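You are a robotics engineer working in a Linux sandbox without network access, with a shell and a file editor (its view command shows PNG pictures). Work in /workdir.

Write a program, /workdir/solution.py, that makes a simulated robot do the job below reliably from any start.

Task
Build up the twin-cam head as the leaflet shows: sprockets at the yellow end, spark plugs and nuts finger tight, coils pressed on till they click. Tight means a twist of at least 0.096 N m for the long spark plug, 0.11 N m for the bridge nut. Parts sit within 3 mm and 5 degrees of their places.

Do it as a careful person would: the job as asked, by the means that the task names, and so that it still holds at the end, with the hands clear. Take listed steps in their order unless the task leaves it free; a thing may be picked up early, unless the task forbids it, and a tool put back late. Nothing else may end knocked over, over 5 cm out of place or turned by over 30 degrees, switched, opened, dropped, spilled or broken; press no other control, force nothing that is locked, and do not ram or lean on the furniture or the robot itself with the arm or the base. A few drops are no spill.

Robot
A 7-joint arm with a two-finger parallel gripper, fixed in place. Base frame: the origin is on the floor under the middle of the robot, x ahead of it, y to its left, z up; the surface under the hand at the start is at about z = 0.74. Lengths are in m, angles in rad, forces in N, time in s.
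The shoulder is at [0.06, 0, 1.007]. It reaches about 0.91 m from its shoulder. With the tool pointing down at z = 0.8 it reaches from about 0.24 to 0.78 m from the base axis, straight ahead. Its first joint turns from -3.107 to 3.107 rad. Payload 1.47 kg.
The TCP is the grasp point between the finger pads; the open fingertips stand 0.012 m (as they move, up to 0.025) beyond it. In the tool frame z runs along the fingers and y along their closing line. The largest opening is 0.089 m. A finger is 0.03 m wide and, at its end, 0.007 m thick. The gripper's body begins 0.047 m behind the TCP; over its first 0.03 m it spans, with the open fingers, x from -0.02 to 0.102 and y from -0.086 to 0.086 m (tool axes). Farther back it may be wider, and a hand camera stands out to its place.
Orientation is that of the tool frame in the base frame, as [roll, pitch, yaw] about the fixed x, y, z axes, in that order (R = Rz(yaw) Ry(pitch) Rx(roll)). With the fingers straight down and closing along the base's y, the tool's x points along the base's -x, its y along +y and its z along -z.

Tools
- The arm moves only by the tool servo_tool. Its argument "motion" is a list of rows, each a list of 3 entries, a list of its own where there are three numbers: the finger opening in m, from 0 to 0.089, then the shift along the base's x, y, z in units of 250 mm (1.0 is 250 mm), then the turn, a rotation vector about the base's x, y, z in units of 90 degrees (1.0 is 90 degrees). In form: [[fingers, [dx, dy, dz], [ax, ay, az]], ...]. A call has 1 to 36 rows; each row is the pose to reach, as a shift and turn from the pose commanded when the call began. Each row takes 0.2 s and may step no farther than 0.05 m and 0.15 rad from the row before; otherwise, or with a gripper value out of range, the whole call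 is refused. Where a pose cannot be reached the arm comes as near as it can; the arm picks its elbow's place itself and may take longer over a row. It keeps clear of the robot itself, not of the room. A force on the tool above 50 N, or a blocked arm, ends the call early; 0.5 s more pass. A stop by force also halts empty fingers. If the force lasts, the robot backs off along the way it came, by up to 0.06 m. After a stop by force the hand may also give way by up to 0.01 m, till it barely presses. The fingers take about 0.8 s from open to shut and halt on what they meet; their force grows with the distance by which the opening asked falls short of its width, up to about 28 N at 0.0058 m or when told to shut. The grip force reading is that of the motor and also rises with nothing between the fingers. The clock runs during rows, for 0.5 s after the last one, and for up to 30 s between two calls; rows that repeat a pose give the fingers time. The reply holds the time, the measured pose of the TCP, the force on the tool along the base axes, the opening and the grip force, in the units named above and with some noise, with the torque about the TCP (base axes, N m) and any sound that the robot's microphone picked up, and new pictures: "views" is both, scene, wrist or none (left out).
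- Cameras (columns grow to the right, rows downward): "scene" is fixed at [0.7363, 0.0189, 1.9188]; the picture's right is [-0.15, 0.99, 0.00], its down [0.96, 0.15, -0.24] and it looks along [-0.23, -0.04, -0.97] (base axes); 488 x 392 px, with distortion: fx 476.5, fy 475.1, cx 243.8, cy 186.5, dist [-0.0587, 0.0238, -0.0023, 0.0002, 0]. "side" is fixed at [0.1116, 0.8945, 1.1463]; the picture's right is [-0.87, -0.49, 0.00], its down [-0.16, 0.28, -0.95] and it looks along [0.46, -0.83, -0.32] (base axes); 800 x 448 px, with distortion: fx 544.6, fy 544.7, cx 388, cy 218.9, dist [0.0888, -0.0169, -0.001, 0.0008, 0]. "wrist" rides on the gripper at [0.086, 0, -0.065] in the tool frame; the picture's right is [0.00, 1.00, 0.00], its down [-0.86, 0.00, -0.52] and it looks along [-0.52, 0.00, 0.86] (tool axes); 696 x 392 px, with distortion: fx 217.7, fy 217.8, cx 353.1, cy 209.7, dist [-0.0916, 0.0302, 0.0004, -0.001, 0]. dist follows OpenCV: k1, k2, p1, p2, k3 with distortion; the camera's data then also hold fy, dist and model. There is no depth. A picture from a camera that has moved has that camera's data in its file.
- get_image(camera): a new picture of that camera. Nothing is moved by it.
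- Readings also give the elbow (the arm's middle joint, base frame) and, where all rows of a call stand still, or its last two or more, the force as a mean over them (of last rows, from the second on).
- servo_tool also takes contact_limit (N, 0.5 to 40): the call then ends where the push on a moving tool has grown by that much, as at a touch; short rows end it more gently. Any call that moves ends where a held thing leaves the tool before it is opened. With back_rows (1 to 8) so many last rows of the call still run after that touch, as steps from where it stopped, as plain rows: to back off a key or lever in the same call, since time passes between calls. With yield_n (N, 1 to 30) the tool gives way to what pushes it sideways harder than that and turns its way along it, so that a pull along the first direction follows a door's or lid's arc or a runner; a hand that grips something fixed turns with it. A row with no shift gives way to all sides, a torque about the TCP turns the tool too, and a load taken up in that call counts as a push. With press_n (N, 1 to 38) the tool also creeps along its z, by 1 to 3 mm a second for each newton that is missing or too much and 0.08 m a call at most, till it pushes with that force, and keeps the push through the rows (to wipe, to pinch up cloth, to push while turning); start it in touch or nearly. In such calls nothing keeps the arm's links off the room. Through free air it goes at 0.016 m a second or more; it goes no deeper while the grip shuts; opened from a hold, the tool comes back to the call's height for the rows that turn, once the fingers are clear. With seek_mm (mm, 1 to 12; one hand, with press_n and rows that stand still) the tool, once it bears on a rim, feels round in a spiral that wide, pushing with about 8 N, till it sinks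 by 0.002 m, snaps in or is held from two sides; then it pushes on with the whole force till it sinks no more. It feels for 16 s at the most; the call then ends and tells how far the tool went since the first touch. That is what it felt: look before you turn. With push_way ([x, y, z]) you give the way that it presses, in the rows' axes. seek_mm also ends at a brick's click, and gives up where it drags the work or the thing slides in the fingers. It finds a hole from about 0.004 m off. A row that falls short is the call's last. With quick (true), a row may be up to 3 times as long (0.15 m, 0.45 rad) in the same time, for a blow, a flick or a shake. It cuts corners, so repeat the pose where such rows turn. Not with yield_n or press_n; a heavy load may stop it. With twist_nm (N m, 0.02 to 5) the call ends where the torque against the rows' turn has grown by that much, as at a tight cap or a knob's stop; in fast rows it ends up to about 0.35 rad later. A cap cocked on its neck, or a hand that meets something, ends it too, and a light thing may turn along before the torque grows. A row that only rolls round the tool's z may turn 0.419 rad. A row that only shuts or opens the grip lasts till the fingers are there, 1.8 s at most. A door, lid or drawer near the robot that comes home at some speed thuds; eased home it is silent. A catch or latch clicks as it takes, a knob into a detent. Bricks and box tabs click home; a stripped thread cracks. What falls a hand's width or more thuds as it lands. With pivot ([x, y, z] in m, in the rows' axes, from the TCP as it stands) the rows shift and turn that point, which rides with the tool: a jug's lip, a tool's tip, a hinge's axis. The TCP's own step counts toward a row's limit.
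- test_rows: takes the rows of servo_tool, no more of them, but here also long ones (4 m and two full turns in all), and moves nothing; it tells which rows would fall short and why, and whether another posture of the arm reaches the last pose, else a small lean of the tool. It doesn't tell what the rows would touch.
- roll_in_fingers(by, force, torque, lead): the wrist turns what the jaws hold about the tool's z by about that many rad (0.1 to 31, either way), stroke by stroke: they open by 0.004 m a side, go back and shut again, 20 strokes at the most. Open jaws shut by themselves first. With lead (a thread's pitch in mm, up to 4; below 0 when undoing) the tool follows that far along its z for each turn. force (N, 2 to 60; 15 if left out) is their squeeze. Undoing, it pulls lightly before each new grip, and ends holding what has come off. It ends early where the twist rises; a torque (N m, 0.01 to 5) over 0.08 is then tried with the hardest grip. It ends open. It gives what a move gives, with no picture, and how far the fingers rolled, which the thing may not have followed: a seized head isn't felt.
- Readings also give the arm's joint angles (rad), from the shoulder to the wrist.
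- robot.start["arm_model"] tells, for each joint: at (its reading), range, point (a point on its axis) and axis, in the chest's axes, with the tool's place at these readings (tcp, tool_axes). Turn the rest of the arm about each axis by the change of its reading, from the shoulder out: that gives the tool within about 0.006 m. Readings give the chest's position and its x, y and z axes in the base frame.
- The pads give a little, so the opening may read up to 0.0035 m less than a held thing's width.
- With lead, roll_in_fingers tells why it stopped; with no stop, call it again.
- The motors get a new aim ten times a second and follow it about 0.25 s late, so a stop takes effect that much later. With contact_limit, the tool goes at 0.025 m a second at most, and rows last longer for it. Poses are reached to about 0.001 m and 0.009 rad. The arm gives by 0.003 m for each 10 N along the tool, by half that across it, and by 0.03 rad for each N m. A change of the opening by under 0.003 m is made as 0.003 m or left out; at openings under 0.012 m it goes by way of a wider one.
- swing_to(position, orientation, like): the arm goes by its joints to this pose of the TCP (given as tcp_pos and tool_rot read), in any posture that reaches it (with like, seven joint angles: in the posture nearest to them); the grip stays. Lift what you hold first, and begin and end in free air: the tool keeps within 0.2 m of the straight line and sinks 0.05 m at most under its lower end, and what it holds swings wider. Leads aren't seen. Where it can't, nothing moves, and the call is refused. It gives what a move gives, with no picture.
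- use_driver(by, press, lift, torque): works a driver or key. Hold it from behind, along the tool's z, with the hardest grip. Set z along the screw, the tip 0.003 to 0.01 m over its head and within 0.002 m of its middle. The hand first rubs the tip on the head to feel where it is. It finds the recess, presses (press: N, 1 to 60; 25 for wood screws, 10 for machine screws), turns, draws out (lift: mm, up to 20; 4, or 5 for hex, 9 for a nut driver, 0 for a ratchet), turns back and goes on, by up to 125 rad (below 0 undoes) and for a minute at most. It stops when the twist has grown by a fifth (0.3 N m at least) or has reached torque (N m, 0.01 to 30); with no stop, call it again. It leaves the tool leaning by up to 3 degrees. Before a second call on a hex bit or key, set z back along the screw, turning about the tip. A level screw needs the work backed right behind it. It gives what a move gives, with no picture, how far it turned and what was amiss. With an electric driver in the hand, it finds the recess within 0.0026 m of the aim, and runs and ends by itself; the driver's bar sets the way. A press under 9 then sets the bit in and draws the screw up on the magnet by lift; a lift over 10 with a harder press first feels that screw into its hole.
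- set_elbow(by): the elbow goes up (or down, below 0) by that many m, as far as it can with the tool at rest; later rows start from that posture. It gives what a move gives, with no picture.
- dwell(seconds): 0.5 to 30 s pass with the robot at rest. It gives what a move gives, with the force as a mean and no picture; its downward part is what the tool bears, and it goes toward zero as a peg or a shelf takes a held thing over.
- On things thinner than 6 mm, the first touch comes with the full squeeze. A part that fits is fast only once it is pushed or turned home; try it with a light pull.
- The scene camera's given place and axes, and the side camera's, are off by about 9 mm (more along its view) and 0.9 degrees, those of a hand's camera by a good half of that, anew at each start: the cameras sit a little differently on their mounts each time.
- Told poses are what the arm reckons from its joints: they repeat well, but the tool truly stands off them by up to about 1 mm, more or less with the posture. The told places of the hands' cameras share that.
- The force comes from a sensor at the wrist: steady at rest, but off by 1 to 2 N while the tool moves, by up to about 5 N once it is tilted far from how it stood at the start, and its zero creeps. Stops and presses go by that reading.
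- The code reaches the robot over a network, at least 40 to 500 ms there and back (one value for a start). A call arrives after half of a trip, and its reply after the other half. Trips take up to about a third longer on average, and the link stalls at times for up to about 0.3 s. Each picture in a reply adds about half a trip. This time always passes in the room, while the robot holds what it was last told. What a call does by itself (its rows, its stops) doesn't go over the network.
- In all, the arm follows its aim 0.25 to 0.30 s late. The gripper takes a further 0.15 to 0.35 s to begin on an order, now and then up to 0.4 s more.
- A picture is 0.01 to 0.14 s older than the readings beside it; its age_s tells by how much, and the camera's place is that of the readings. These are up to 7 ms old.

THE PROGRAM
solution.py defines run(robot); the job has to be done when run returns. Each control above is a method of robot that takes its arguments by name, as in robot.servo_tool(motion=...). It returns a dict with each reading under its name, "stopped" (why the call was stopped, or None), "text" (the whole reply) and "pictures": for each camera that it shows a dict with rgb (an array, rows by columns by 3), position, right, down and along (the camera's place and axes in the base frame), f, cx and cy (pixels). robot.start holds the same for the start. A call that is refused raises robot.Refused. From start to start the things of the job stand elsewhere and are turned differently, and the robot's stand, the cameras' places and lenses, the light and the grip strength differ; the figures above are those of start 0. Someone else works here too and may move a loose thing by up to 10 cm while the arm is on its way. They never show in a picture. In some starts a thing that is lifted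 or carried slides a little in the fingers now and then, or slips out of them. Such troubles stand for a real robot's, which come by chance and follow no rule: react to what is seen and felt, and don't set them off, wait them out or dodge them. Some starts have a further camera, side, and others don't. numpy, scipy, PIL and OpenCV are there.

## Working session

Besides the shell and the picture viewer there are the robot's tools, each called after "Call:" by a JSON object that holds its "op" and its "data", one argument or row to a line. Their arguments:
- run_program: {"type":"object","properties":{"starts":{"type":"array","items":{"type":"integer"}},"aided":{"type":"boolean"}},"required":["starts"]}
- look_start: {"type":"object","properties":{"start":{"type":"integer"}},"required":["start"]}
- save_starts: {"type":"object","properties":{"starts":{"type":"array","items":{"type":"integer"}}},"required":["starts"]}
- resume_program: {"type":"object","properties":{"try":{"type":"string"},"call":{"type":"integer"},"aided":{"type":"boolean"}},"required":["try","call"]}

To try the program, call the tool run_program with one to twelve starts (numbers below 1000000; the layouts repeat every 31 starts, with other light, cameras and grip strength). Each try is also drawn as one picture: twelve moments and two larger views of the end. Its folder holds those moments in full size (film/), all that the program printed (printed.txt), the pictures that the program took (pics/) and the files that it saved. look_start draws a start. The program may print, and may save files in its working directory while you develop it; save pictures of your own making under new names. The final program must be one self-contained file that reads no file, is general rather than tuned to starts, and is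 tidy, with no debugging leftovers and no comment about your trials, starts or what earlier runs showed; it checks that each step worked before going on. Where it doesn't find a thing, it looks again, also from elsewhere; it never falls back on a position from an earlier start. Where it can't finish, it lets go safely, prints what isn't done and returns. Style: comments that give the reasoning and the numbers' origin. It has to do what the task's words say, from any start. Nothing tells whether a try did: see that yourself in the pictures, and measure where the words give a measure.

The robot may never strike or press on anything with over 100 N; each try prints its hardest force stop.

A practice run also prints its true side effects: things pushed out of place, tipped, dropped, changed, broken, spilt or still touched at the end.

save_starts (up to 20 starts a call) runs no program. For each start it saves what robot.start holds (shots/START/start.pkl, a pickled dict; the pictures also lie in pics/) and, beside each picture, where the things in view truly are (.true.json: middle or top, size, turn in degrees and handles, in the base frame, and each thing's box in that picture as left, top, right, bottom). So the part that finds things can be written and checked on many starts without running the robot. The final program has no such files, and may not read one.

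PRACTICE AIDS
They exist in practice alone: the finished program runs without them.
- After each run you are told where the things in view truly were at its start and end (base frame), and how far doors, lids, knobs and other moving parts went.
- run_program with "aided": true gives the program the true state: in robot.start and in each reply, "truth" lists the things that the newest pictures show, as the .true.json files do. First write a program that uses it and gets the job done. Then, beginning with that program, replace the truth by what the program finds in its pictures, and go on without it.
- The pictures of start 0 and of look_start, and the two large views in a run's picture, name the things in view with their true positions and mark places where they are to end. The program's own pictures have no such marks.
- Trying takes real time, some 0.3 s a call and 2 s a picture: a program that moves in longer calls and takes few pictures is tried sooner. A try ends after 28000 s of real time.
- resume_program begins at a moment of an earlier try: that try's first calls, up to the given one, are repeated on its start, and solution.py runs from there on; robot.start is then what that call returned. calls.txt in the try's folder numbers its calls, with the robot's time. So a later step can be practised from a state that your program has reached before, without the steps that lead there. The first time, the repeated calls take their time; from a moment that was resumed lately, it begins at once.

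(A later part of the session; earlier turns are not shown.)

```bash
cd /workdir && sed -n 960,1360p core.py
```

```text
    def rows_along(self, waypoints, speed):
        poses = [self.tool]
        for target in waypoints:
            start = poses[-1]
            count = int(max(apart(start, target) / (0.2 * speed), norm(spin(start, target)) / 0.13)) + 1
            poses += [between(start, target, i / count) for i in range(1, count + 1)]
        return poses

    def move(self, *waypoints, speed=0.2, look=False):
        """Goes through free air; anything that ends it early is trouble. May return a picture from the end."""
        poses = self.rows_along(waypoints, speed) + [waypoints[-1]]
        for i in range(0, len(poses) - 1, 22):
            views = "wrist" if look and i + 23 >= len(poses) else "none"
            stopped = self.send(poses[i + 1:i + 23], poses[i], views=views)
            if stopped:
                raise Trouble(stopped)
            if "out of reach" in self.reply["text"]:
                raise Short("the arm fell short")
        return self.view() if look else None

    def rise(self, height):
        """Goes up. A wrist that has wandered to a joint's end does not follow rows, and is unwound by a swing."""
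        path = climb(self.tool, height)
        if len(path) > 1:
            try:
                self.move(*path[1:])
            except Short:
                self.swing(path[-1])

    def back_off(self):
        """Draws the fingers back along themselves, and then up."""
        clear = within_reach(self.tool @ shift(z=-30))
        with suppress(Short):
            self.move(*climb(clear, self.tool[2, 3] + 0.07), speed=0.12)

    def settle(self, target):
        """Goes to the pose and takes out what the arm misses it by."""
        for _ in range(3):
            if apart(self.tool, target) < 0.0003 and norm(spin(self.tool, target)) < 0.004:
                break
            self.move(target, speed=0.08)

    def feel(self, *waypoints, force=5):
        """Creeps along the waypoints; tells whether it touched something on the way.

        Steel meeting steel gives a blow of about 2 N for each mm/s."""
        poses = self.rows_along(waypoints, 0.018)
        return bool(self.send(poses[:0:-(1 + len(poses) // 36)][::-1], self.tool, contact_limit=force))

    def swing(self, target):
        """Goes by the joints, into the upright elbow posture: a long run of rows lets the elbow wander."""
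        where = dict(position=target[:3, 3].tolist(), orientation=Rotation.from_matrix(target[:3, :3]).as_euler("xyz").tolist())
        for wish in (dict(like=posture(target)), {}):
            with suppress(Short):
                stopped = self.call("swing_to", **where, **wish)
                if stopped:
                    raise Trouble(stopped)
                return
        self.move(*arc(self.tool, target))

    def open(self, opening):
        self.holding = False
        if abs(opening - self.opening) > 1e-6:
            self.opening = opening
            self.stay()

    def shut(self):
        self.open(0.0)
        self.holding = self.gap > 0.004

    def view(self):
        return View(self.reply["pictures"]["wrist"], self.tool, self.gap, self.eye)

    def look(self):
        self.stay(views="wrist")
        return self.view()


# ---------------------------------------------------------------- the bench: what lies where, and how to get there

def aimed(point, direction, range_, roll):
    """The tool pose whose camera looks at the point from the given direction."""
    camera = pose(point + range_ * direction)
    right = unit(np.cross(outward(camera), direction))
    camera[:3, :3] = np.c_[right, np.cross(-direction, right), -direction]
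    return camera @ turn(Z, roll) @ inv(CAMERA)


def widened(cells, radius):
    size = 2 * round(radius / Plan.CELL) + 1
    return cv2.dilate(cells, cv2.getStructuringElement(cv2.MORPH_ELLIPSE, (size, size)))


class Bench:
    def __init__(self, arm):
        self.arm = arm
        self.table = 0.74           # as told, till the head's deck has been measured
        self.head = None
        self.things = []            # all but the head and the thing in the hand
        self.carried = None         # points on the thing in the hand, in the tool frame
        self.plan = self.mat = None

    def obstacles(self, but=None):
        return [solid for thing in self.things + [self.head] if thing not in (but, None) for solid in thing.solids]

    def loose(self, part):
        """What cannot be taken may be something else mistaken for the part: it stays an obstacle, and the part is sought anew."""
        return [thing for thing in self.things if thing.part is part and not thing.seat and thing.refusals < 3]

    def on(self, seat):
        return next((thing for thing in self.things if thing.seat is seat), None)

    def is_clear(self, path, margin, gap=None):
        hand = hand_points(round((self.arm.gap if gap is None else gap) / MM))
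        points = np.vstack([*hand] + ([] if self.carried is None else [self.carried]))[::3]
        solids = self.obstacles() + [box((0, 2000), (-2000, 2000), (0, self.table / MM))]
        return all(distance(apply(T, points), solids, margin).min() >= margin for T in path)

    def travel(self, target, opening=None):
        """Goes the direct way where that is short and clear, else up, across by the joints, and down.

        The fingers are set first, as the room at the target was reckoned for that opening."""
        arm = self.arm
        if opening not in (None, arm.opening):
            if not self.is_clear([arm.tool], 0.008, opening):
                arm.rise(self.table + 0.25)
            arm.open(opening)
        direct = arc(arm.tool, target)
        wandered = max(abs(arm.reply["joint angles"][k]) for k in (2, 4)) > 1       # both are 0 with the elbow upright
        if apart(arm.tool, target) < 0.22 and not wandered and not any(map(overreach, direct)) and self.is_clear(direct, 0.012):
            with suppress(Short):
                return arm.move(*direct)
        # At 0.29 m over the table all but the leaflet is passed; go higher till that is too.
        for height in self.table + np.arange(0.29, 0.46, 0.04):
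            up, down = climb(arm.tool, height), climb(target, height)[::-1]
            if self.is_clear(arc(up[-1], down[0]), 0.03):
                break
        arm.rise(height)
        arm.swing(down[0])
        if len(down) > 1:
            arm.move(*down[1:], speed=0.15)

    def relief(self, but=None):
        """How high (m over the table) things stand on each cell of the plan."""
        points = skin(self.obstacles(but), 0.003)
        tops = np.zeros(self.plan.shape, np.float32)
        np.maximum.at(tops, self.plan.cells(points), points[:, 2] - self.table)
        return widened(tops, Plan.CELL)

    def sunk(self, points, tops):
        """By how much the points would have to rise to rest on the relief."""
        return np.max(tops[self.plan.cells(points)] + self.table - points[:, 2])

    def route(self, start, goal, tops):
        """The way over the table along which a fall does least harm: over open mat, and onto the head from its nearest side."""
        step = 6
        radius = norm(self.plan.grid - SHOULDER[:2], axis=-1)
        risk = (1 + 100 * widened(tops, 0.025) + 30 * np.maximum(widened(tops, 0.11) - 0.07, 0)
                + 20 * widened(np.float32(~self.mat), 0.06) + 10 * ((radius < 0.3) | (radius > 0.68)))[::step, ::step]
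        index = np.arange(risk.size).reshape(risk.shape)
        pairs = [(index[1:], index[:-1], 1), (index[:, 1:], index[:, :-1], 1),
                 (index[1:, 1:], index[:-1, :-1], 2 ** 0.5), (index[1:, :-1], index[:-1, 1:], 2 ** 0.5)]
        a, b, length = np.hstack([np.broadcast_arrays(a.ravel(), b.ravel(), length) for a, b, length in pairs])
        a, b = a.astype(int), b.astype(int)
        graph = sparse.csr_matrix((length * (risk.flat[a] + risk.flat[b]), (a, b)), (risk.size, risk.size))
        first, last = index[tuple(cells // step for cells in self.plan.cells(np.array([start, goal])))]
        toward_goal = dijkstra(graph, directed=False, indices=last, return_predecessors=True)[1]
        nodes = [first]
        while nodes[-1] != last:
            nodes.append(toward_goal[nodes[-1]])
        corners = ndimage.gaussian_filter1d(self.plan.grid[::step, ::step].reshape(-1, 2)[nodes], 1.5, axis=0, mode="nearest")
        return np.vstack([start[:2], corners[2:-2], goal[:2]])

    def carry(self, target):
        """Takes the held thing to the pose just over whatever is beneath, so that it has not far to fall if it slips.

        Returns a picture from there."""
        arm, tops = self.arm, self.relief()
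        start, centre = arm.tool, self.carried.mean(0)
        corners = self.route(apply(start, centre), apply(target, centre), tops)
        run = np.r_[0, np.cumsum(norm(np.diff(corners, axis=0), axis=1))] + 1e-9 * np.arange(len(corners))
        turning = abs(twist(target) - twist(start)) + norm(spin(*map(untwisted, (start, target))))
        shares = np.linspace(0, 1, int(max(run[-1] / 0.028, turning / 0.1)) + 2)
        tops, points = widened(tops, 0.01), np.vstack([*hand_points(round(arm.gap / MM)), self.carried])
        path, heights = [], []
        for share in shares:
            x, y = (np.interp(share * run[-1], run, corners[:, k]) for k in (0, 1))
            T = blend(start, target, share, np.arctan2(y - SHOULDER[1], x - SHOULDER[0]))
            T[:3, 3] += (x, y, self.table) - apply(T, centre)
            path.append(T)
            heights.append(T[2, 3] + self.sunk(apply(T, points), tops) + 0.014)
        heights[0], heights[-1] = max(heights[0], start[2, 3]), max(heights[-1], target[2, 3])
        # The arm cuts corners, so each rise is kept for a step longer and left by a slope.
        reach = np.abs(shares[:, None] - shares) * (len(shares) - 1)
        heights = np.max(heights - 0.045 * np.maximum(reach - 1, 0), axis=1)
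        path = [within_reach(raised(T, (height - T[2, 3]) / MM)) for T, height in zip(path, heights)]
        with suppress(Short):
            arm.move(*climb(start, heights[0]), speed=0.15)
            return arm.move(*path, target, look=True)
        self.travel(target)
        return arm.look()

    def look_at(self, point, wanted=Z, range_=0.19):
        """A picture of the point, from as near the wanted direction as there is reach, room and a free line of sight."""
        directions = [Z] + [np.array([np.sin(t) * np.cos(a), np.sin(t) * np.sin(a), np.cos(t)])
                            for t in np.array([14, 28, 42]) * DEG for a in np.arange(12) * 30 * DEG]
        options = sorted(product(directions, (1, 1.25, 1.5, 1.9), (0, 1, -1)),
                         key=lambda o: norm(o[0] - unit(wanted)) + 0.7 * o[1] + 0.1 * abs(o[2]))
        missed = []
        for direction, farther, roll in options:
            T = aimed(point, direction, range_ * farther, roll)
            if not in_reach(T) or any(norm(wrist(T) - wrist(other)) < 0.06 for other in missed):
                continue
            sight = point + direction * np.arange(0.045, range_, 0.01)[:, None]
            if distance(sight, self.obstacles()).min() > 0.006 and self.is_clear([T], 0.025, OPEN):
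                with suppress(Short):
                    self.travel(T, OPEN)
                    return self.arm.look()
                missed.append(T)
        raise Trouble("there is no place to look from")

    def sweep(self, offset=0):
        """Pictures of the whole table, from two arcs round the robot; the hand stays above the leaflet's top."""
        side = 1 if self.arm.tool[1, 3] > 0 else -1
        views = []
        for radius, lean, bearings in ((0.58, 0, (56, 28, 0, -28, -56)), (0.48, 14, (-60, -30, 0, 30, 60))):
            for angle in (side * np.array(bearings) + offset) * DEG:
                out = np.array([np.cos(angle), np.sin(angle), 0])
                camera = (SHOULDER + radius * out) * (1, 1, 0) + (self.table + 0.41) * Z
                self.travel(aimed(camera, unit(Z + np.tan(lean * DEG) * out), 0, 0), OPEN)
                views.append(self.arm.look())
        return views

    def lay_out(self, views):
        """The plan of the table, and the mat in it: the convex hull of the largest green area."""
        self.plan = Plan(views, self.table, (0.05, -0.9), (1.15, 0.9))
        green = cv2.morphologyEx((self.plan.layer("green", 0) > 0.6).astype(np.uint8), cv2.MORPH_OPEN, np.ones((5, 5), np.uint8))
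        outlines = cv2.findContours(green, cv2.RETR_EXTERNAL, cv2.CHAIN_APPROX_SIMPLE)[0]
        if not outlines:
            raise Trouble("the table is not in sight")
        self.mat = cv2.fillConvexPoly(0 * green, cv2.convexHull(max(outlines, key=cv2.contourArea)), 1) > 0

    def find_head(self, views):
        """The head's pose from the one picture that shows it best: that does not need the pictures to agree."""
        matches = [match for view in views
                   for match in Plan([view], self.table, view.camera[:2, 3] - 0.3, view.camera[:2, 3] + 0.3).match(HEAD, most=1)]
        if not matches:
            raise Trouble("the head is not in sight")
        return max(matches, key=lambda match: match[0])[1]

    def calibrate(self, far_views):
        """Learns how the camera sits by turning the hand over the head, whose bores make a fine target."""
        arm, T = self.arm, self.find_head(far_views)
        self.head = Thing(HEAD, T)
        views = []
        for angle in np.array([135, 45, -45, -135]) * DEG:
            self.travel(pose(T[:3, 3] + 0.13 * Z, Z * (bearing(T) + angle)) @ DOWN)
            views.append(arm.look())
        # The mount is off by up to a centimetre, too much for edges: first make each picture's own match agree.
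        bores = np.c_[BORES, np.zeros(8)] * MM
        seen = [(view, view.project(apply(found @ turn(Z, np.pi * (found[:3, 0] @ T[:3, 0] < 0)), bores))) for view in views
                for _, found in Plan([view], self.table, T[:2, 3] - 0.16, T[:2, 3] + 0.16).match(HEAD, most=1)]

        def moved(x):
            return nudged(T, np.r_[x[6:8], 0, 0, 0, x[8]])

        x = least_squares(lambda x: np.concatenate([x / np.repeat([0.004, 0.008, 0.03], 3)] + [
            (view.project(apply(moved(x), bores), nudged(view.told, x[:6])) - uv).ravel() / 3 for view, uv in seen]),
            np.zeros(9), loss="soft_l1", x_scale=0.01).x
        arm.eye.error = x[:6]
        T, _ = fit(HEAD, moved(x), views, start=5, calibrate=True)
        # With upright fingers a high camera looks just like a low deck; pictures with a leaning hand tell them apart.
        for roll in (-1.6, 0, 1.6):
            self.travel(aimed(T[:3, 3], Z, 0.22, roll))
            views.append(arm.look())
        views += [view for view in far_views if norm((view.camera[:3, 3] - T[:3, 3])[:2]) < 0.3]
        arm.eye.doubt = 0.004
        T, share = fit(HEAD, T, views, loose=(5, 5, 10, 0, 0, 3), start=4, calibrate=True)
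        self.table = T[2, 3] - DECK * MM
        if share < 0.5:
            raise Trouble("the camera could not be calibrated")
        self.head.pose = self.yellow_end_first(T, far_views)

    def yellow_end_first(self, T, views):
        """The head's pattern is the same both ways round; the yellow patch on one corner's sides decides."""
        faces = [(np.array([(103, y, z) for y in range(-78, -60, 4) for z in range(-40, -14, 4)]) * MM, X),
                 (np.array([(x, -83, z) for x in range(80, 100, 4) for z in range(-40, -14, 4)]) * MM, -Y)]

        def yellow(T):
            return max([0] + [view.colour("brass", view.project(apply(T, points))[None]).mean()
                              for view in views for points, normal in faces
                              if unit(apply(inv(T), view.camera[:3, 3]) - points[0]) @ normal > 0.2])

        ends = [T, T @ turn(Z, np.pi)]
        for end in ends + [None]:
            first, second = sorted(ends, key=yellow, reverse=True)
            if yellow(first) > yellow(second) + 0.3:
                return first
            if end is not None:
                views = views + [self.look_at(apply(end, np.array([0.11, -0.09, -0.02])), end[:3, :3] @ (1, -1, 1.5), 0.25)]
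        raise Trouble("the yellow end is not in sight")

    def take_stock(self, views):
        """Finds every loose thing in the pictures, large ones first, so that their details are not taken for small ones."""
        self.lay_out(views)
        plan, self.things = self.plan, []
        free = self.mat & ~plan.under(self.head.solids, 0.004) & (norm(plan.grid - SHOULDER[:2], axis=-1) < REACH)
        for kind in (LEAFLET, TRAY, CRADLE, RACK):
            taken = plan.under([solid for thing in self.things for solid in thing.solids], 0)
            self.things += [Thing(kind, T) for _, T in plan.match(kind, free & ~taken)[:1]]
        free &= ~plan.under([s for thing in self.things if thing.kind is LEAFLET for s in thing.solids], 0)
        for part, kinds in LOOKS.items():
            matches = []
            for kind in kinds:
                for score, T in plan.match(kind, free):
                    nearest = sorted(views, key=lambda view: apart(view.camera, T))[:4]
                    T, share = fit(kind, T, nearest, axes=Thing(kind, T).level, obstacles=self.obstacles())
                    if part is COIL:
                        T, likeness = turned_to_connector(T, nearest)
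                        score += likeness
                    matches.append((score + share * (len(kinds) > 1), Thing(kind, T)))
            chosen = []
            for _, thing in sorted(matches, key=lambda match: -match[0]):
                if len(chosen) < part.count and not any(map(thing.overlaps, chosen)):
                    chosen.append(thing)
                    free &= ~plan.under(thing.solids, 0.004)
            self.things += chosen

    def survey(self):
        """Where something is not found in the first round of pictures, more are taken from in between."""
        views = []
        for offset in (0, 14, -7):
            with suppress(Trouble):
                views += self.sweep(offset)
                if self.plan is None:
                    self.calibrate(views)
                self.take_stock(views)
                if offset or all(len(self.loose(part)) == part.count for part in LOOKS):
                    return
        raise Missing("the head was not found")


# ---------------------------------------------------------------- looking closely, and looking again

# Shares of matching edges: a thing in the open scores 0.6 or more, chance edges seldom over 0.45.
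SURE, LIKELY = 0.57, 0.45


class Finder(Bench):
    def __init__(self, arm):
        super().__init__(arm)
        self.overview = None        # of the head, as it was after the last finished step

    def is_over_head(self, thing):
        return np.all(np.abs((inv(self.head.pose) @ thing.pose)[:2, 3]) < (0.105, 0.085))

    def is_buried(self, thing):
        return self.is_over_head(thing) and thing.pose[2, 3] < self.head.pose[2, 3] - 0.006

    def unlikeliness(self, thing):
        """What a match loses by reaching into the table deeper than the 1.5 mm by which pictures may err."""
        depth = (self.table - apply(thing.pose, thing.part.hull)[:, 2].min()) / MM
        return np.clip(0.06 * (depth - 1.5), 0, 0.2) if thing.part in (TAPPET, NUT) else 0

    def look_over(self):
        """A picture of the whole head, aimed short so that the fingers hide none of it. It also shows if the work nudged it."""
        view = self.look_at(self.head.pose[:3, 3] - 0.045 * outward(self.head.pose), range_=0.24)
        T, share = fit(HEAD, self.head.pose, [view], loose=(2, 2, 0.3, 0, 0, 1), obstacles=self.obstacles(self.head), start=3)
        if share > 0.6 and np.abs(apply(T, HEAD.hull) - apply(self.head.pose, HEAD.hull)).max() > 0.0015:
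            for thing in self.things:
                if thing.seat:
                    thing.pose = T @ inv(self.head.pose) @ thing.pose
            self.head.pose = T
        return view

    def look_round(self, thing, angles):
        """Pictures from 35 degrees off the vertical, at these angles from the thing's length."""
        range_ = 0.15 + 0.25 * np.ptp(thing.part.hull, axis=0).max()
        first = bearing(thing.pose) if thing.stands else heading(thing.level)
        return [self.look_at(thing.pose[:3, 3], turn(Z, first + angle * DEG)[:3, :3] @ (0.7, 0, 1), range_) for angle in angles]

    def matched(self, guess, thing, views, start, loose=None):
        """How well the thing's edges match once a guess of it has been moved onto them, and the guess after that."""
        T, share = fit(guess.kind, guess.pose, views, loose, guess.level, self.obstacles(thing), start=start)
        return share, Thing(guess.kind, T)

    def adopt(self, thing, found, views):
        """Takes over what was found, and makes out what edges don't tell: where a sprocket or a connector is."""
        thing.kind, thing.pose = found.kind, found.pose
        if thing.part in CAMSHAFTS:
            thing.pose = turned_to_sprocket(thing.pose, views)
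        if thing.part is COIL:
            thing.pose, _ = turned_to_connector(thing.pose, views)
            if thing.stands:
                thing.kind = STANDING_COIL
                for start in (4, 2):
                    thing.pose = self.matched(thing, thing, views, start, (3, 3, 3, 1, 1, 10))[1].pose

    def locate(self, thing):
        """Finds the thing anew, as somebody may have moved it, and returns the close pictures."""
```

```bash
cd /workdir && sed -n 1360,1760p core.py
```

```text
        """Finds the thing anew, as somebody may have moved it, and returns the close pictures."""
        views = [self.look_at(thing.pose[:3, 3], range_=0.22 if thing.part in CAMSHAFTS else 0.18)]
        if not thing.kind.stances:
            if thing.kind.loose[2] > 1:     # it may lie on something: look from both sides for its height and slope
                views += self.look_round(thing, (90, -90))
            share, found = self.matched(thing, thing, views, 8)
            if share > 0.6:
                self.adopt(thing, found, views)
                return views
        return self.examine(thing, views)

    def rested(self, thing, tops):
        """The thing lowered onto what is beneath it, at the slope that lets it sink deepest."""
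        slopes = (0,) if thing.stands else np.arange(-30, 31, 3) * DEG
        poses = [thing.level @ turn(Y, slope) @ inv(thing.level) @ thing.pose for slope in slopes]
        poses = [raised(T, self.sunk(apply(T, thing.part.hull), tops) / MM) for T in poses]
        return Thing(thing.kind, min(poses, key=lambda T: T[2, 3]))

    def examine(self, thing, views, is_known=True):
        """Looks at the thing from all round, and tries every way in which it may have come to rest.

        Where it is known or seated, it gets some credit. An empty bore looks like a tappet sunk deep into the deck.
        What has only been seen from afar may be something else, so it has to match beyond doubt."""
        part, kind = thing.part, FALLEN[thing.part]
        place = next(iter(self.sightings(part, views[:1], thing)), thing)
        views = views + self.look_round(place, (30, 150, -90)[len(views) // 3:])
        tops, seen = self.relief(thing), self.sightings(part, views, thing)[:2]
        places = [place]
        for other in seen[:1] + [thing]:        # the best match in one picture may be on a neighbour
            if all(norm((other.pose - at.pose)[:2, 3]) > 0.012 for at in places):
                places.append(other)
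        # Without a pattern's match, only a piece of a long thing may have been seen.
        slides = (0, -14, 14, -28, 28) if place is thing and not is_known and part not in (TAPPET, NUT) else (0,)
        guesses = [(0, self.rested(Thing(kind, pose(at.pose[:3, 3], Z * heading(at.level)) @ shift(x) @ stance), tops))
                   for at, stance, x in product(places, kind.stances, slides)]
        guesses += [(0, Thing(kind, other.pose)) for other in seen] + [(0.1, thing)] * is_known
        guesses += [(0.1, Thing(kind, self.head.pose @ seat.pose)) for seat in self.free_seats(part)
                    if norm((self.head.pose @ seat.pose - thing.pose)[:2, 3]) < 0.02]
        results = [(*self.matched(guess, thing, views, 8), credit) for credit, guess in guesses]
        share, found, credit = max([(0, thing, 0)] + [result for result in results if not self.is_buried(result[1])],
                                   key=lambda result: result[0] + result[2] - self.unlikeliness(result[1]))
        if share + credit < (SURE if is_known and not (thing.share or thing.tried) else LIKELY):
            raise Gone(thing)
        if part in (TAPPET, NUT, BRIDGE) and found.level[2, 2] > 0.97:
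            found = self.flattened(found, thing, views, share, tops)
        if part is TAPPET and (found.stands or not is_known):
            found.pose = turned_to_shim(found.pose, views)
        elif part is TAPPET and found.axis @ thing.axis < 0:
            found.pose = found.pose @ UPSIDE_DOWN
        self.adopt(thing, found, views)
        if sum(other.part is part and apart(thing.pose, other.pose) < 0.008 for other in self.things) > 1:
            raise Gone(thing)       # what was found is its neighbour
        thing.share = share
        thing.seat = next((seat for seat in self.free_seats(part) if self.sits(thing, seat)), None)
        return views

    def flattened(self, found, thing, views, share, tops):
        """Short edges tell a tilt only to some 7 degrees, so a thing that matches about as well on a face stands on it."""
        if found.part is not BRIDGE and not found.stands:
            return found
        level = found.level
        flat = Thing(found.kind, pose(level[:3, 3], Z * heading(level)) @ inv(level) @ found.pose)
        depth = self.sunk(apply(flat.pose, flat.part.hull), 0 * tops)
        is_on_table = depth > -0.004
        flat.kind = replace(flat.kind, loose=(5, 5, 0.4 if is_on_table else 3, 0, 0, 3 * (found.part is BRIDGE)))
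        flat.pose = raised(flat.pose, is_on_table * depth / MM)
        flat_share, flat = self.matched(flat, thing, views, 3)
        return flat if flat_share > share - 0.1 else found

    def free_seats(self, part):
        return [seat for seat in SEATS if seat.part is part and not self.on(seat)]

    def sits(self, thing, seat):
        """Its bore, studs or bearings hold a thing to its place and let it sink no lower, so this need only tell in from out."""
        goal = self.head.pose @ seat.pose
        off = min(norm(spin(thing.pose, goal @ turn(Z, angle * DEG))) for angle in seat.turns)
        step = (thing.pose - goal)[:3, 3]
        return norm(step[:2]) < 0.003 and -0.005 < step[2] < 0.003 and off < 15 * DEG

    def sightings(self, part, views, near=None):
        """What looks like the part and is not known as something else, the best match first; near a thing, or anywhere in reach.

        It may lie on a fixture, but more likely on the table; a match on a known thing's very rim is more likely that thing."""
        if near:
            centre, radius = near.pose[:2, 3], 0.045
            plan = Plan(views, self.table, centre - 0.2, centre + 0.2)
        else:
            centre, radius = SHOULDER[:2], REACH
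            cameras = np.array([view.camera[:2, 3] for view in views])
            plan = Plan(views, self.table, cameras.min(0) - 0.4, cameras.max(0) + 0.4)
        known = [solid for thing in self.things + [self.head] if thing is not near and thing.kind not in (TRAY, CRADLE, RACK)
                 for solid in thing.solids]
        free = ((widened(np.uint8(self.mat), 0.02)[self.plan.cells(plan.grid)] > 0) & ~plan.under(known, 0.002)
                & (norm(plan.grid - centre, axis=-1) < radius))
        rims = plan.under(known, 0.005) & (not near)
        matches = [(score - 0.002 * lift - 0.2 * rims[plan.cells(T[:3, 3])], Thing(kind, T))
                   for kind in LOOKS[part] for lift in (0, 12, 24, 36)
                   for score, T in plan.match(replace(kind, least=0.6 * kind.least), free, lift, most=4)]
        found = []
        for _, thing in sorted(matches, key=lambda match: -match[0]):
            if all(thing.kind is not other.kind or norm((thing.pose - other.pose)[:2, 3]) > 0.02 for other in found):
                found.append(thing)
        return found

    def changes(self, part):
        """What has come onto the head since its last overview: grey on grey shows only against the older picture."""
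        centre, view = self.head.pose[:2, 3], self.look_over()
        plans = [Plan([v], self.table, centre - 0.16, centre + 0.16) for v in (self.overview, view)]
        change = 0
        for colour in ("light", "blue"):
            old, new = (np.log(plan.layer(colour, DECK) + 0.05) for plan in plans)
            new -= np.median(new - old)
            change = np.maximum(change, np.maximum(new - widened(old, Plan.CELL), -widened(-old, Plan.CELL) - new))
        labels, count = ndimage.label(widened(np.uint8(change > 0.2), 0.004))
        blobs = sorted((plans[0].grid[labels == i + 1] for i in range(count)), key=len, reverse=True)
        tops, things = self.relief(), []
        for blob in blobs[:3]:
            middle, (length, width), angle = cv2.minAreaRect(np.float32(blob / MM))
            # The blob lies where the line of sight meets the deck; the thing, where that line comes down on something.
            ray = np.linspace(view.camera[:3, 3], (*np.multiply(middle, MM), self.table + DECK * MM), 120)
            ray = np.vstack([ray, ray[1:] + ray[-1] - ray[0]])
            point = ray[np.argmax(ray[:, 2] < self.table + tops[self.plan.cells(ray)] + 0.01)]
            things += [Thing(FALLEN[part], pose(point, Z * (angle + 90 * (width > length)) * DEG) @ FALLEN[part].stances[0])]
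        return things

    def suspects(self, part, last):
        """Rounds of looking for where a missing thing may be, from the likeliest place on."""
        def round_the_head():
            corners = [apply(self.head.pose, np.array([x, y, -DECK]) * MM) for x, y in product(both(130), both(110))]
            return [self.look_at(at, unit(at - self.head.pose[:3, 3]) + 1.5 * Z, 0.28) for at in corners]

        if last and self.is_over_head(last):
            yield lambda: [self.rested(last, self.relief())]
            yield lambda: self.changes(part)
        if last:
            yield lambda: self.sightings(part, [self.look_at(np.r_[last.pose[:2, 3], self.table], range_=0.33)])
        yield lambda: self.sightings(part, self.sweep())
        yield lambda: self.changes(part)
        yield lambda: self.sightings(part, round_the_head())
        yield lambda: self.sightings(part, self.sweep(14))

    def search(self, part, last=None):
        """Looks for a missing thing, given how it was last seen; tells whether it turned up.

        A doubtful find will do only if nothing better is seen anywhere."""
        examined, doubtful = [], []
        for look in self.suspects(part, last):
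            suspects = []
            with suppress(Trouble):
                suspects = [thing for thing in look() if all(apart(thing.pose, T) > 0.008 for T in examined)]
            for thing in suspects[:4]:
                examined.append(thing.pose)
                self.things.append(thing)
                with suppress(Trouble):
                    self.examine(thing, [self.look_at(thing.pose[:3, 3], range_=0.2)], is_known=False)
                    if thing.share > SURE:
                        return True
                    doubtful.append(thing)
                self.things.remove(thing)
        self.things += sorted(doubtful, key=lambda thing: thing.share)[-1:]
        return bool(doubtful)


# ---------------------------------------------------------------- grips

SLOPES = {INLET: 6, EXHAUST: 6, COIL: 3, PLUG: -4.5}       # degrees, lying on the table: one end is thicker
PINCHES = list(product(ROUND, (0, 15, 30, 45, 56, -6, -13, -22, -32, -42), [0], (1, 0, -1)))
PUSHES = list(product([0] + both(6, 12), (0, 90, 180, 270), [0] + both(18, 35, 50), [0] + both(20, 38)))


@dataclass
class Grip:
    tool: np.ndarray        # in the thing's frame
    width: float            # mm between the pads
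    spare: float            # mm by which the fingers stand wider on their way down
    cost: float
    mounts: bool            # fit to mount the thing with; the others only serve to turn it or lay it handier
    slack: float = 3.0      # mm by which the shut fingers may miss the width


def pinch(thing, yaw, pitch, roll, off):
    """A tappet or nut that has rolled against a wall can still be pinched by the fingers' edge.

    Angles are in degrees, and off is 1 at that edge. None if the table keeps the pads from getting far enough onto it."""
    width, half, edge = (27, 13, 9) if thing.part is TAPPET else (15, 6 if thing.stands else 7, 12)
    level = inv(thing.pose) @ thing.level
    tool = turn(Z, yaw * DEG) @ DOWN @ turn(X, roll * DEG) @ turn(Y, pitch * DEG) @ shift(x=off * edge, z=-TIP)
    # Taken askew it is wider, and it may or may not turn square between the pads.
    askew = max(np.ptp(thing.part.hull @ (level @ tool)[:3, 1]) / MM - width - 3, 0)
    spare = 9 if thing.stands else 11
    corners = np.array(list(product(both(15), both((width + askew + spare) / 2 + 8), [TIP]))) * MM
    height = max(-half / 4, 1.8 - half - apply(tool, corners)[:, 2].min() / MM)
    if abs(off) > 1 or height > (half - 3 if thing.stands else half / 4):
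        return None
    return Grip(level @ shift(z=height) @ tool, width + askew / 2, spare + askew / 2,
                4 + abs(pitch) / 30 + height / half + askew / 4, False, 3.5 + askew / 2)


def grips_for(thing):
    """The ways to hold a thing. Leaning the hand reaches farther or clears a neighbour, and so costs a little."""
    level = inv(thing.pose) @ thing.level
    right_way_up = level[2, 2] > 0.9

    def family(point, width, yaws, pitches=(0,), rolls=(0,), depth=0, off=0, spare=10, cost=0.0, mounts=False, frame=level):
        """The fingertips' middle comes to the point, then goes on by depth, and by off toward the camera's side."""
        return [Grip(frame @ shift(*point) @ turn(Z, yaw * DEG) @ DOWN @ turn(X, roll * DEG) @ shift(z=depth)
                     @ turn(Y, pitch * DEG) @ shift(x=off, z=-TIP), width, spare,
                     cost + abs(pitch - pitches[0]) / 30 + abs(roll) / 20, mounts)
                for yaw, pitch, roll in product(yaws, pitches, rolls)]

    part, ends, leans = thing.part, (0, 180), (0, 15, -15, 30, -30)
    pinches = [grip for angles in PINCHES if (grip := pinch(thing, *angles))] if part in (TAPPET, NUT) else []
    if part is TAPPET and thing.stands:     # 12 mm of it stay above the deck
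        return (family((0, 0, 3.5), 28, ROUND, mounts=right_way_up) + family((0, 0, 1), 28, ROUND, leans + (22,))
                + family((0, 0, -1), 28, ROUND, (38, 45, 52, 58), off=6, cost=1.3)
                + family((0, 0, 6), 28, ROUND, spare=6, cost=3) + pinches)
    if part is TAPPET:                      # across its round, or else by its ends, only to get it into the open
        return (family((0, 0, 0), 28, ends, leans + (45,), leans, depth=4) + family((0, 0, 0), 26, (90, -90), leans)
                + pinches)
    if part is NUT and thing.stands:        # to turn it over, near the fingers' corner that ends lowest
        return family((0, 0, -1), 14, ROUND, mounts=right_way_up) + pinches + [
            grip for pitch in leans + (45,) for grip in
            family((0, 0, abs(pitch) / 15 - 4), 14 if right_way_up else 16, ROUND, (pitch,), off=np.copysign(10, pitch), cost=0.5 + abs(pitch) / 30)]
    if part is NUT:
        return [grip for off, pitches in ((10, (0, 15, 30)), (-10, (0, -15)), (0, (0,))) for yaws, width in ((ends, 16), ((90, -90), 12))
                for grip in family((0, 0, -4), width, yaws, pitches, (0, 10, -10), off=off)] + pinches
    if part is PLUG and thing.stands:       # by the ceramic
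        return (family((0, 0, 1), 11, ROUND, spare=12, mounts=True)
                + family((0, 0, 6), 11, ROUND, leans[1:], spare=12, cost=2, mounts=True))
    if part is BRIDGE and thing.stands:     # on its end, from the side that is to come up
        return family((0, 0, 4), 18, ends, (45, -45, 52, -52), frame=pose())
    if part is BRIDGE:
        middle, width = (1.5 * level[2, 1], 25) if abs(level[2, 2]) < 0.5 else (0, 18)
        return ([grip for x in (0, -20, 20) for grip in
                 family((x, middle, -1), width, ends, (0, 15, -15, 30), cost=abs(x) / 30, mounts=right_way_up)]
                + [grip for x in [0] + both(25, 45, 68) for grip in
                   family((x, middle, 4), width, ends, leans + (45, -45, 38, -38), cost=abs(x) / 30)]
                # Leaning across it tips it by as much, and it falls back when it is let go.
                + [grip for x in (0, -25, 25) for grip in
                   family((x, middle, 1), width + 2, ends, leans, both(10, 18), spare=12, cost=1.5 + abs(x) / 30)])
    if part in CAMSHAFTS:
        # By the shaft between the middle lobes, where the fingers just fit as long as they stand square to it.
        # Else they take it across the lobes, near its centre of mass, which lies toward the sprocket.
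        grips = family((0, 0, 0), 18.4, ends, rolls=range(-30, 31, 10), depth=8, spare=34, mounts=True)
        for x, (spare, depth), roll in product((22, 40, 58), ((20, 8), (8, 4)), range(-77, 78, 11)):
            nose = max(15.7 * np.cos(roll * DEG) - 8.7, 0)      # how far it stands out along the closing line
            grips += family((x, nose / 2, 0), 30 + nose, ends, leans + tuple(both(38, 45, 52)), depth=depth, spare=spare,
                            frame=turn(X, roll * DEG),
                            cost=2.7 - spare / 10 + abs(x - (40 if part is INLET else 22)) / 12 + abs(roll) / 20)
        return grips
    if thing.stands:                        # a coil: by the flats of its head
        return family((0, 0, 29), 32, ends, leans, spare=12, mounts=True)
    # A lying coil or plug is taken with the hand leaning over its top end, so that it leans as much once the thing stands.
    # Any place along it will do to shift it, the nearer to its centre of mass the better.
    width, places, depth = (21.5, (-21, -27), -1) if part is COIL else (11, (6, 10), -6)
    others = {5: 22, 17: 22, -10: 21.5, -25: 21.5, -40: 21.5} if part is COIL else {12: 11, 24: 11, -12: 18, 34: 11, -38: 15}
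    return ([grip for x in places for grip in family((x, 0, 0), width, (180,), (46, 38, 54), leans, depth=depth, spare=12,
                                                     cost=abs(x - places[0]) / 20, mounts=True)]
            + [grip for (rank, x), spare in product(enumerate(others), (12, 6)) for grip in
               family((x, 0, 0), others[x], ends, leans + (45,), leans, depth=2, spare=spare, cost=rank / 2 + (12 - spare) / 2)])


class Planner(Finder):
    """Chooses grips and places for which there is reach and room."""

    def room(self, tool, gap, solids, back=0):
        """The hand's least distance from the solids, at the pose and back along its axis, and how crowded it is."""
        points = np.vstack([apply(tool, np.vstack(hand_points(round(gap)))), arm_points(tool)])
        if points[:, 2].min() < self.table + 0.001:
            return -1, 0
        points = np.vstack([points - tool[:3, 2] * mm * MM for mm in np.linspace(0, back, 1 + back // 20)])
        gaps = distance(points[points[:, 2] < self.table + 0.3], solids, 0.012)
        return gaps.min(), np.sqrt(np.sum((1 - gaps / 0.012) ** 4)) / 4

    def ranked(self, options, solids, least, back=0, most_twist=EASY_TWIST):
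        """Of (cost, tool pose, gap in mm, anything), the last items of those in reach that leave room: the handiest first."""
        queue = [(cost + 0.15 * abs(twist(tool)), i, False) for i, (cost, tool, _, _) in enumerate(options)
                 if is_approachable(tool, most_twist)]
        heapq.heapify(queue)
        while queue:
            cost, i, is_checked = heapq.heappop(queue)
            if is_checked:
                yield options[i][3]
                continue
            gap, crowding = self.room(*options[i][1:3], solids, back)
            if gap >= least * MM:
                heapq.heappush(queue, (cost + crowding, i, True))

    def picks(self, thing, grips, most_twist=EASY_TWIST):
        """The grips that the thing can be taken in where it lies; one that has failed comes later, and after twice no more."""
        options = []
        for grip in grips:
            tool = thing.pose @ grip.tool
            failures = sum(apart(tool, T) < 0.005 and norm(spin(tool, T)) < 0.3 for T in thing.tried)
            if failures < 2:
                options.append((grip.cost + failures, tool, grip.width + grip.spare, grip))
        return self.ranked(options, self.obstacles(thing) + thing.solids, 1, 60, most_twist)

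    def squeezed_in(self, thing):
        """For a tappet or nut in a corner: the least hindered pinches, varied by trial and error till the hand fits.

        The solids are drawn about a millimetre too large each, and every refusal uses up more of that."""
        solids, chance = self.obstacles(thing), np.random.default_rng(len(thing.tried) + thing.refusals)

        def rated(angles):
            grip = pinch(thing, *angles)
            if not grip or not is_approachable(thing.pose @ grip.tool, FULL_TWIST):
                return -1, angles
            return self.room(thing.pose @ grip.tool, grip.width + grip.spare, solids, 60)[0], angles

        bests = sorted(map(rated, PINCHES), reverse=True)[:8] if thing.part in (TAPPET, NUT) else []
        for step in np.linspace(1, 0.1, 150):
            bests = [max(best, rated(tuple(chance.normal(best[1], step * np.array([8, 8, 5, 0.4]))))) for best in bests]
        yield from (pinch(thing, *angles) for gap, angles in sorted(bests, reverse=True) if gap > (1 - 1.7 * thing.refusals) * MM)

    def way_onto(self, seat, grip, thing=None):
        """The best of the seat's equal poses for a thing held in this grip."""
        poses = [seat.pose @ turn(Z, angle * DEG) for angle in seat.turns]
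        options = [(norm(spin(T, seat.pose)) * (1 if seat.part is COIL else 0), self.head.pose @ T @ grip.tool,
                    grip.width + seat.release, self.head.pose @ T) for T in poses]
        options = [option for option in options if in_reach(raised(option[1], seat.entry + 12))]
        return next(self.ranked(options, self.obstacles(thing), -2.5, back=40), None)

    def mounting_grip(self, thing, seat):
        grips = [grip for grip in grips_for(thing) if grip.mounts]
        return next((grip for grip in self.picks(thing, grips) if self.way_onto(seat, grip, thing) is not None), None)

    def righting(self, thing, grip):
        """How to hold the thing for setting it down: its pose over the table, and the angle still missing to upright.

        It is turned about the closing line (a camshaft about its length) as far as the hand can lean before it meets
        the table. What is left within about 35 degrees of a rest falls the remaining way by itself. A bridge that
        lies wrong is stood on its end first, where it can be taken across its other faces."""
        part, T = thing.part, inv(thing.level) @ thing.pose
        hinge = X if part in CAMSHAFTS else T[:3, :3] @ grip.tool[:3, 1]
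        slope = turn(Y, -SLOPES.get(part, 0) * DEG * (not thing.stands))
        angles = np.arange(-100, 101) * DEG if part not in (PLUG, COIL) else np.zeros(1)
        ups = Rotation.from_rotvec(np.outer(angles, hinge)).as_matrix() @ T[:3, :3]
        missing = np.arccos(np.clip(ups[:, 2, 2], -1, 1)) * (len(angles) > 1)
        if part is BRIDGE and T[2, 2] < 0.5 and not thing.stands:       # on its end it topples from 6 degrees on
            missing = np.where(np.abs(ups[:, 2, 0]) > np.cos(0.6 * DEG), 0, 1 + np.abs(angles))
        ups = slope[2, :3] @ ups
        hand = apply(grip.tool, np.vstack(hand_points(round(grip.width + grip.spare))))
        lowest = (ups @ part.hull.T).min(1)
        falls = np.maximum(lowest - (ups @ hand.T).min(1) + 0.0015, 0)
        feasible = (falls < 0.003) & (ups @ grip.tool[:3, 2] < -0.48)
        if not feasible.any():
            return None, np.pi
        best = np.argmin(np.where(feasible, missing, 9))
        return raised(slope @ turn(hinge, angles[best]) @ T, (falls[best] - lowest[best]) / MM), missing[best]

    def open_mat(self, but):
        """How far each cell of the plan is from the nearest thing, or from the mat's rim."""
        taken = (widened(np.uint8(~self.mat), 0.02) > 0) | self.plan.under(self.obstacles(but), 0)
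        return cv2.distanceTransform(np.uint8(~taken), cv2.DIST_L2, 3) * Plan.CELL

    def places_aside(self, thing, grip):
        """Where a thing can be put down, the best first: on open mat, near by, in easy reach and clear of all else."""
        held, missing = self.righting(thing, grip)
        if held is None:
            return []
        solids, free = self.obstacles(thing), self.open_mat(thing)
        facing = heading(held @ grip.tool @ DOWN)
        yaws = np.arange(-135, 136, 15) * DEG
        turned = np.array([turn(Z, yaw - facing) @ held for yaw in yaws])
        wanted = 0.07 if missing > 0.1 or held[2, 3] > 0.04 else 0.04       # what may topple needs more room
        goals = []
        for radius, angle in product(range(340, 821, 20), range(-66, 67, 3)):
            place = pose(SHOULDER * (1, 1, 0) + self.table * Z, Z * angle * DEG) @ shift(x=radius)
            for yaw, goal in zip(yaws, place @ turned):
                margin = free[self.plan.cells(apply(goal, thing.part.hull[::3]))].min()
                if margin > 0.018:
                    cost = apart(goal, thing.pose) + 2 * abs(radius - 520) * MM + 8 * max(wanted - margin, 0) + abs(yaw) / 50
                    times_there = sum(apart(goal, T) < 0.05 for T in thing.tried + [thing.pose])
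                    goals.append((cost + 0.3 * times_there, goal))
        goals.sort(key=lambda goal: goal[0])
        handy = (goal for _, goal in goals
                 if any(self.ranked([(0, goal @ grip.tool, grip.width + grip.spare, True)], solids, 8, back=60)))
        return islice(handy, 150)

    def is_good_place(self, thing, goal, seat):
        """Whether the thing can be taken on from there, even if it comes to lie some 5 mm and 3 degrees off."""
        for x, y, yaw in ((5, 0, 3), (-3, 4, -3), (-3, -4, 0)):
            there = Thing(thing.kind, shift(x, y) @ pose(goal[:3, 3], Z * yaw * DEG) @ pose(-goal[:3, 3]) @ goal)
            is_on_end = there.part is BRIDGE and there.stands
            if not (any(self.picks(there, grips_for(there))) if is_on_end else self.mounting_grip(there, seat)):
                return False
        return True

    def moving_grip(self, thing, seat):
        """A grip to turn the thing upright with or to lay it handier, and the place for that.

        At full stretch the hand leans too much to fit in anywhere good; then a place 2 cm nearer is a start."""
        def stretch(T):
            return norm(apply(T, TIP * MM * Z)[:2] - SHOULDER[:2])

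        grips = [replace(grip, cost=grip.cost + self.righting(thing, grip)[1] / (10 * DEG)) for grip in grips_for(thing)]
        makeshifts = [(0.02, None, None)]
        for choices in (self.picks(thing, grips), self.picks(thing, grips, FULL_TWIST), self.squeezed_in(thing)):
            for grip in islice(choices, 6):
                will_tip = self.righting(thing, grip)[1] > 0.1
```

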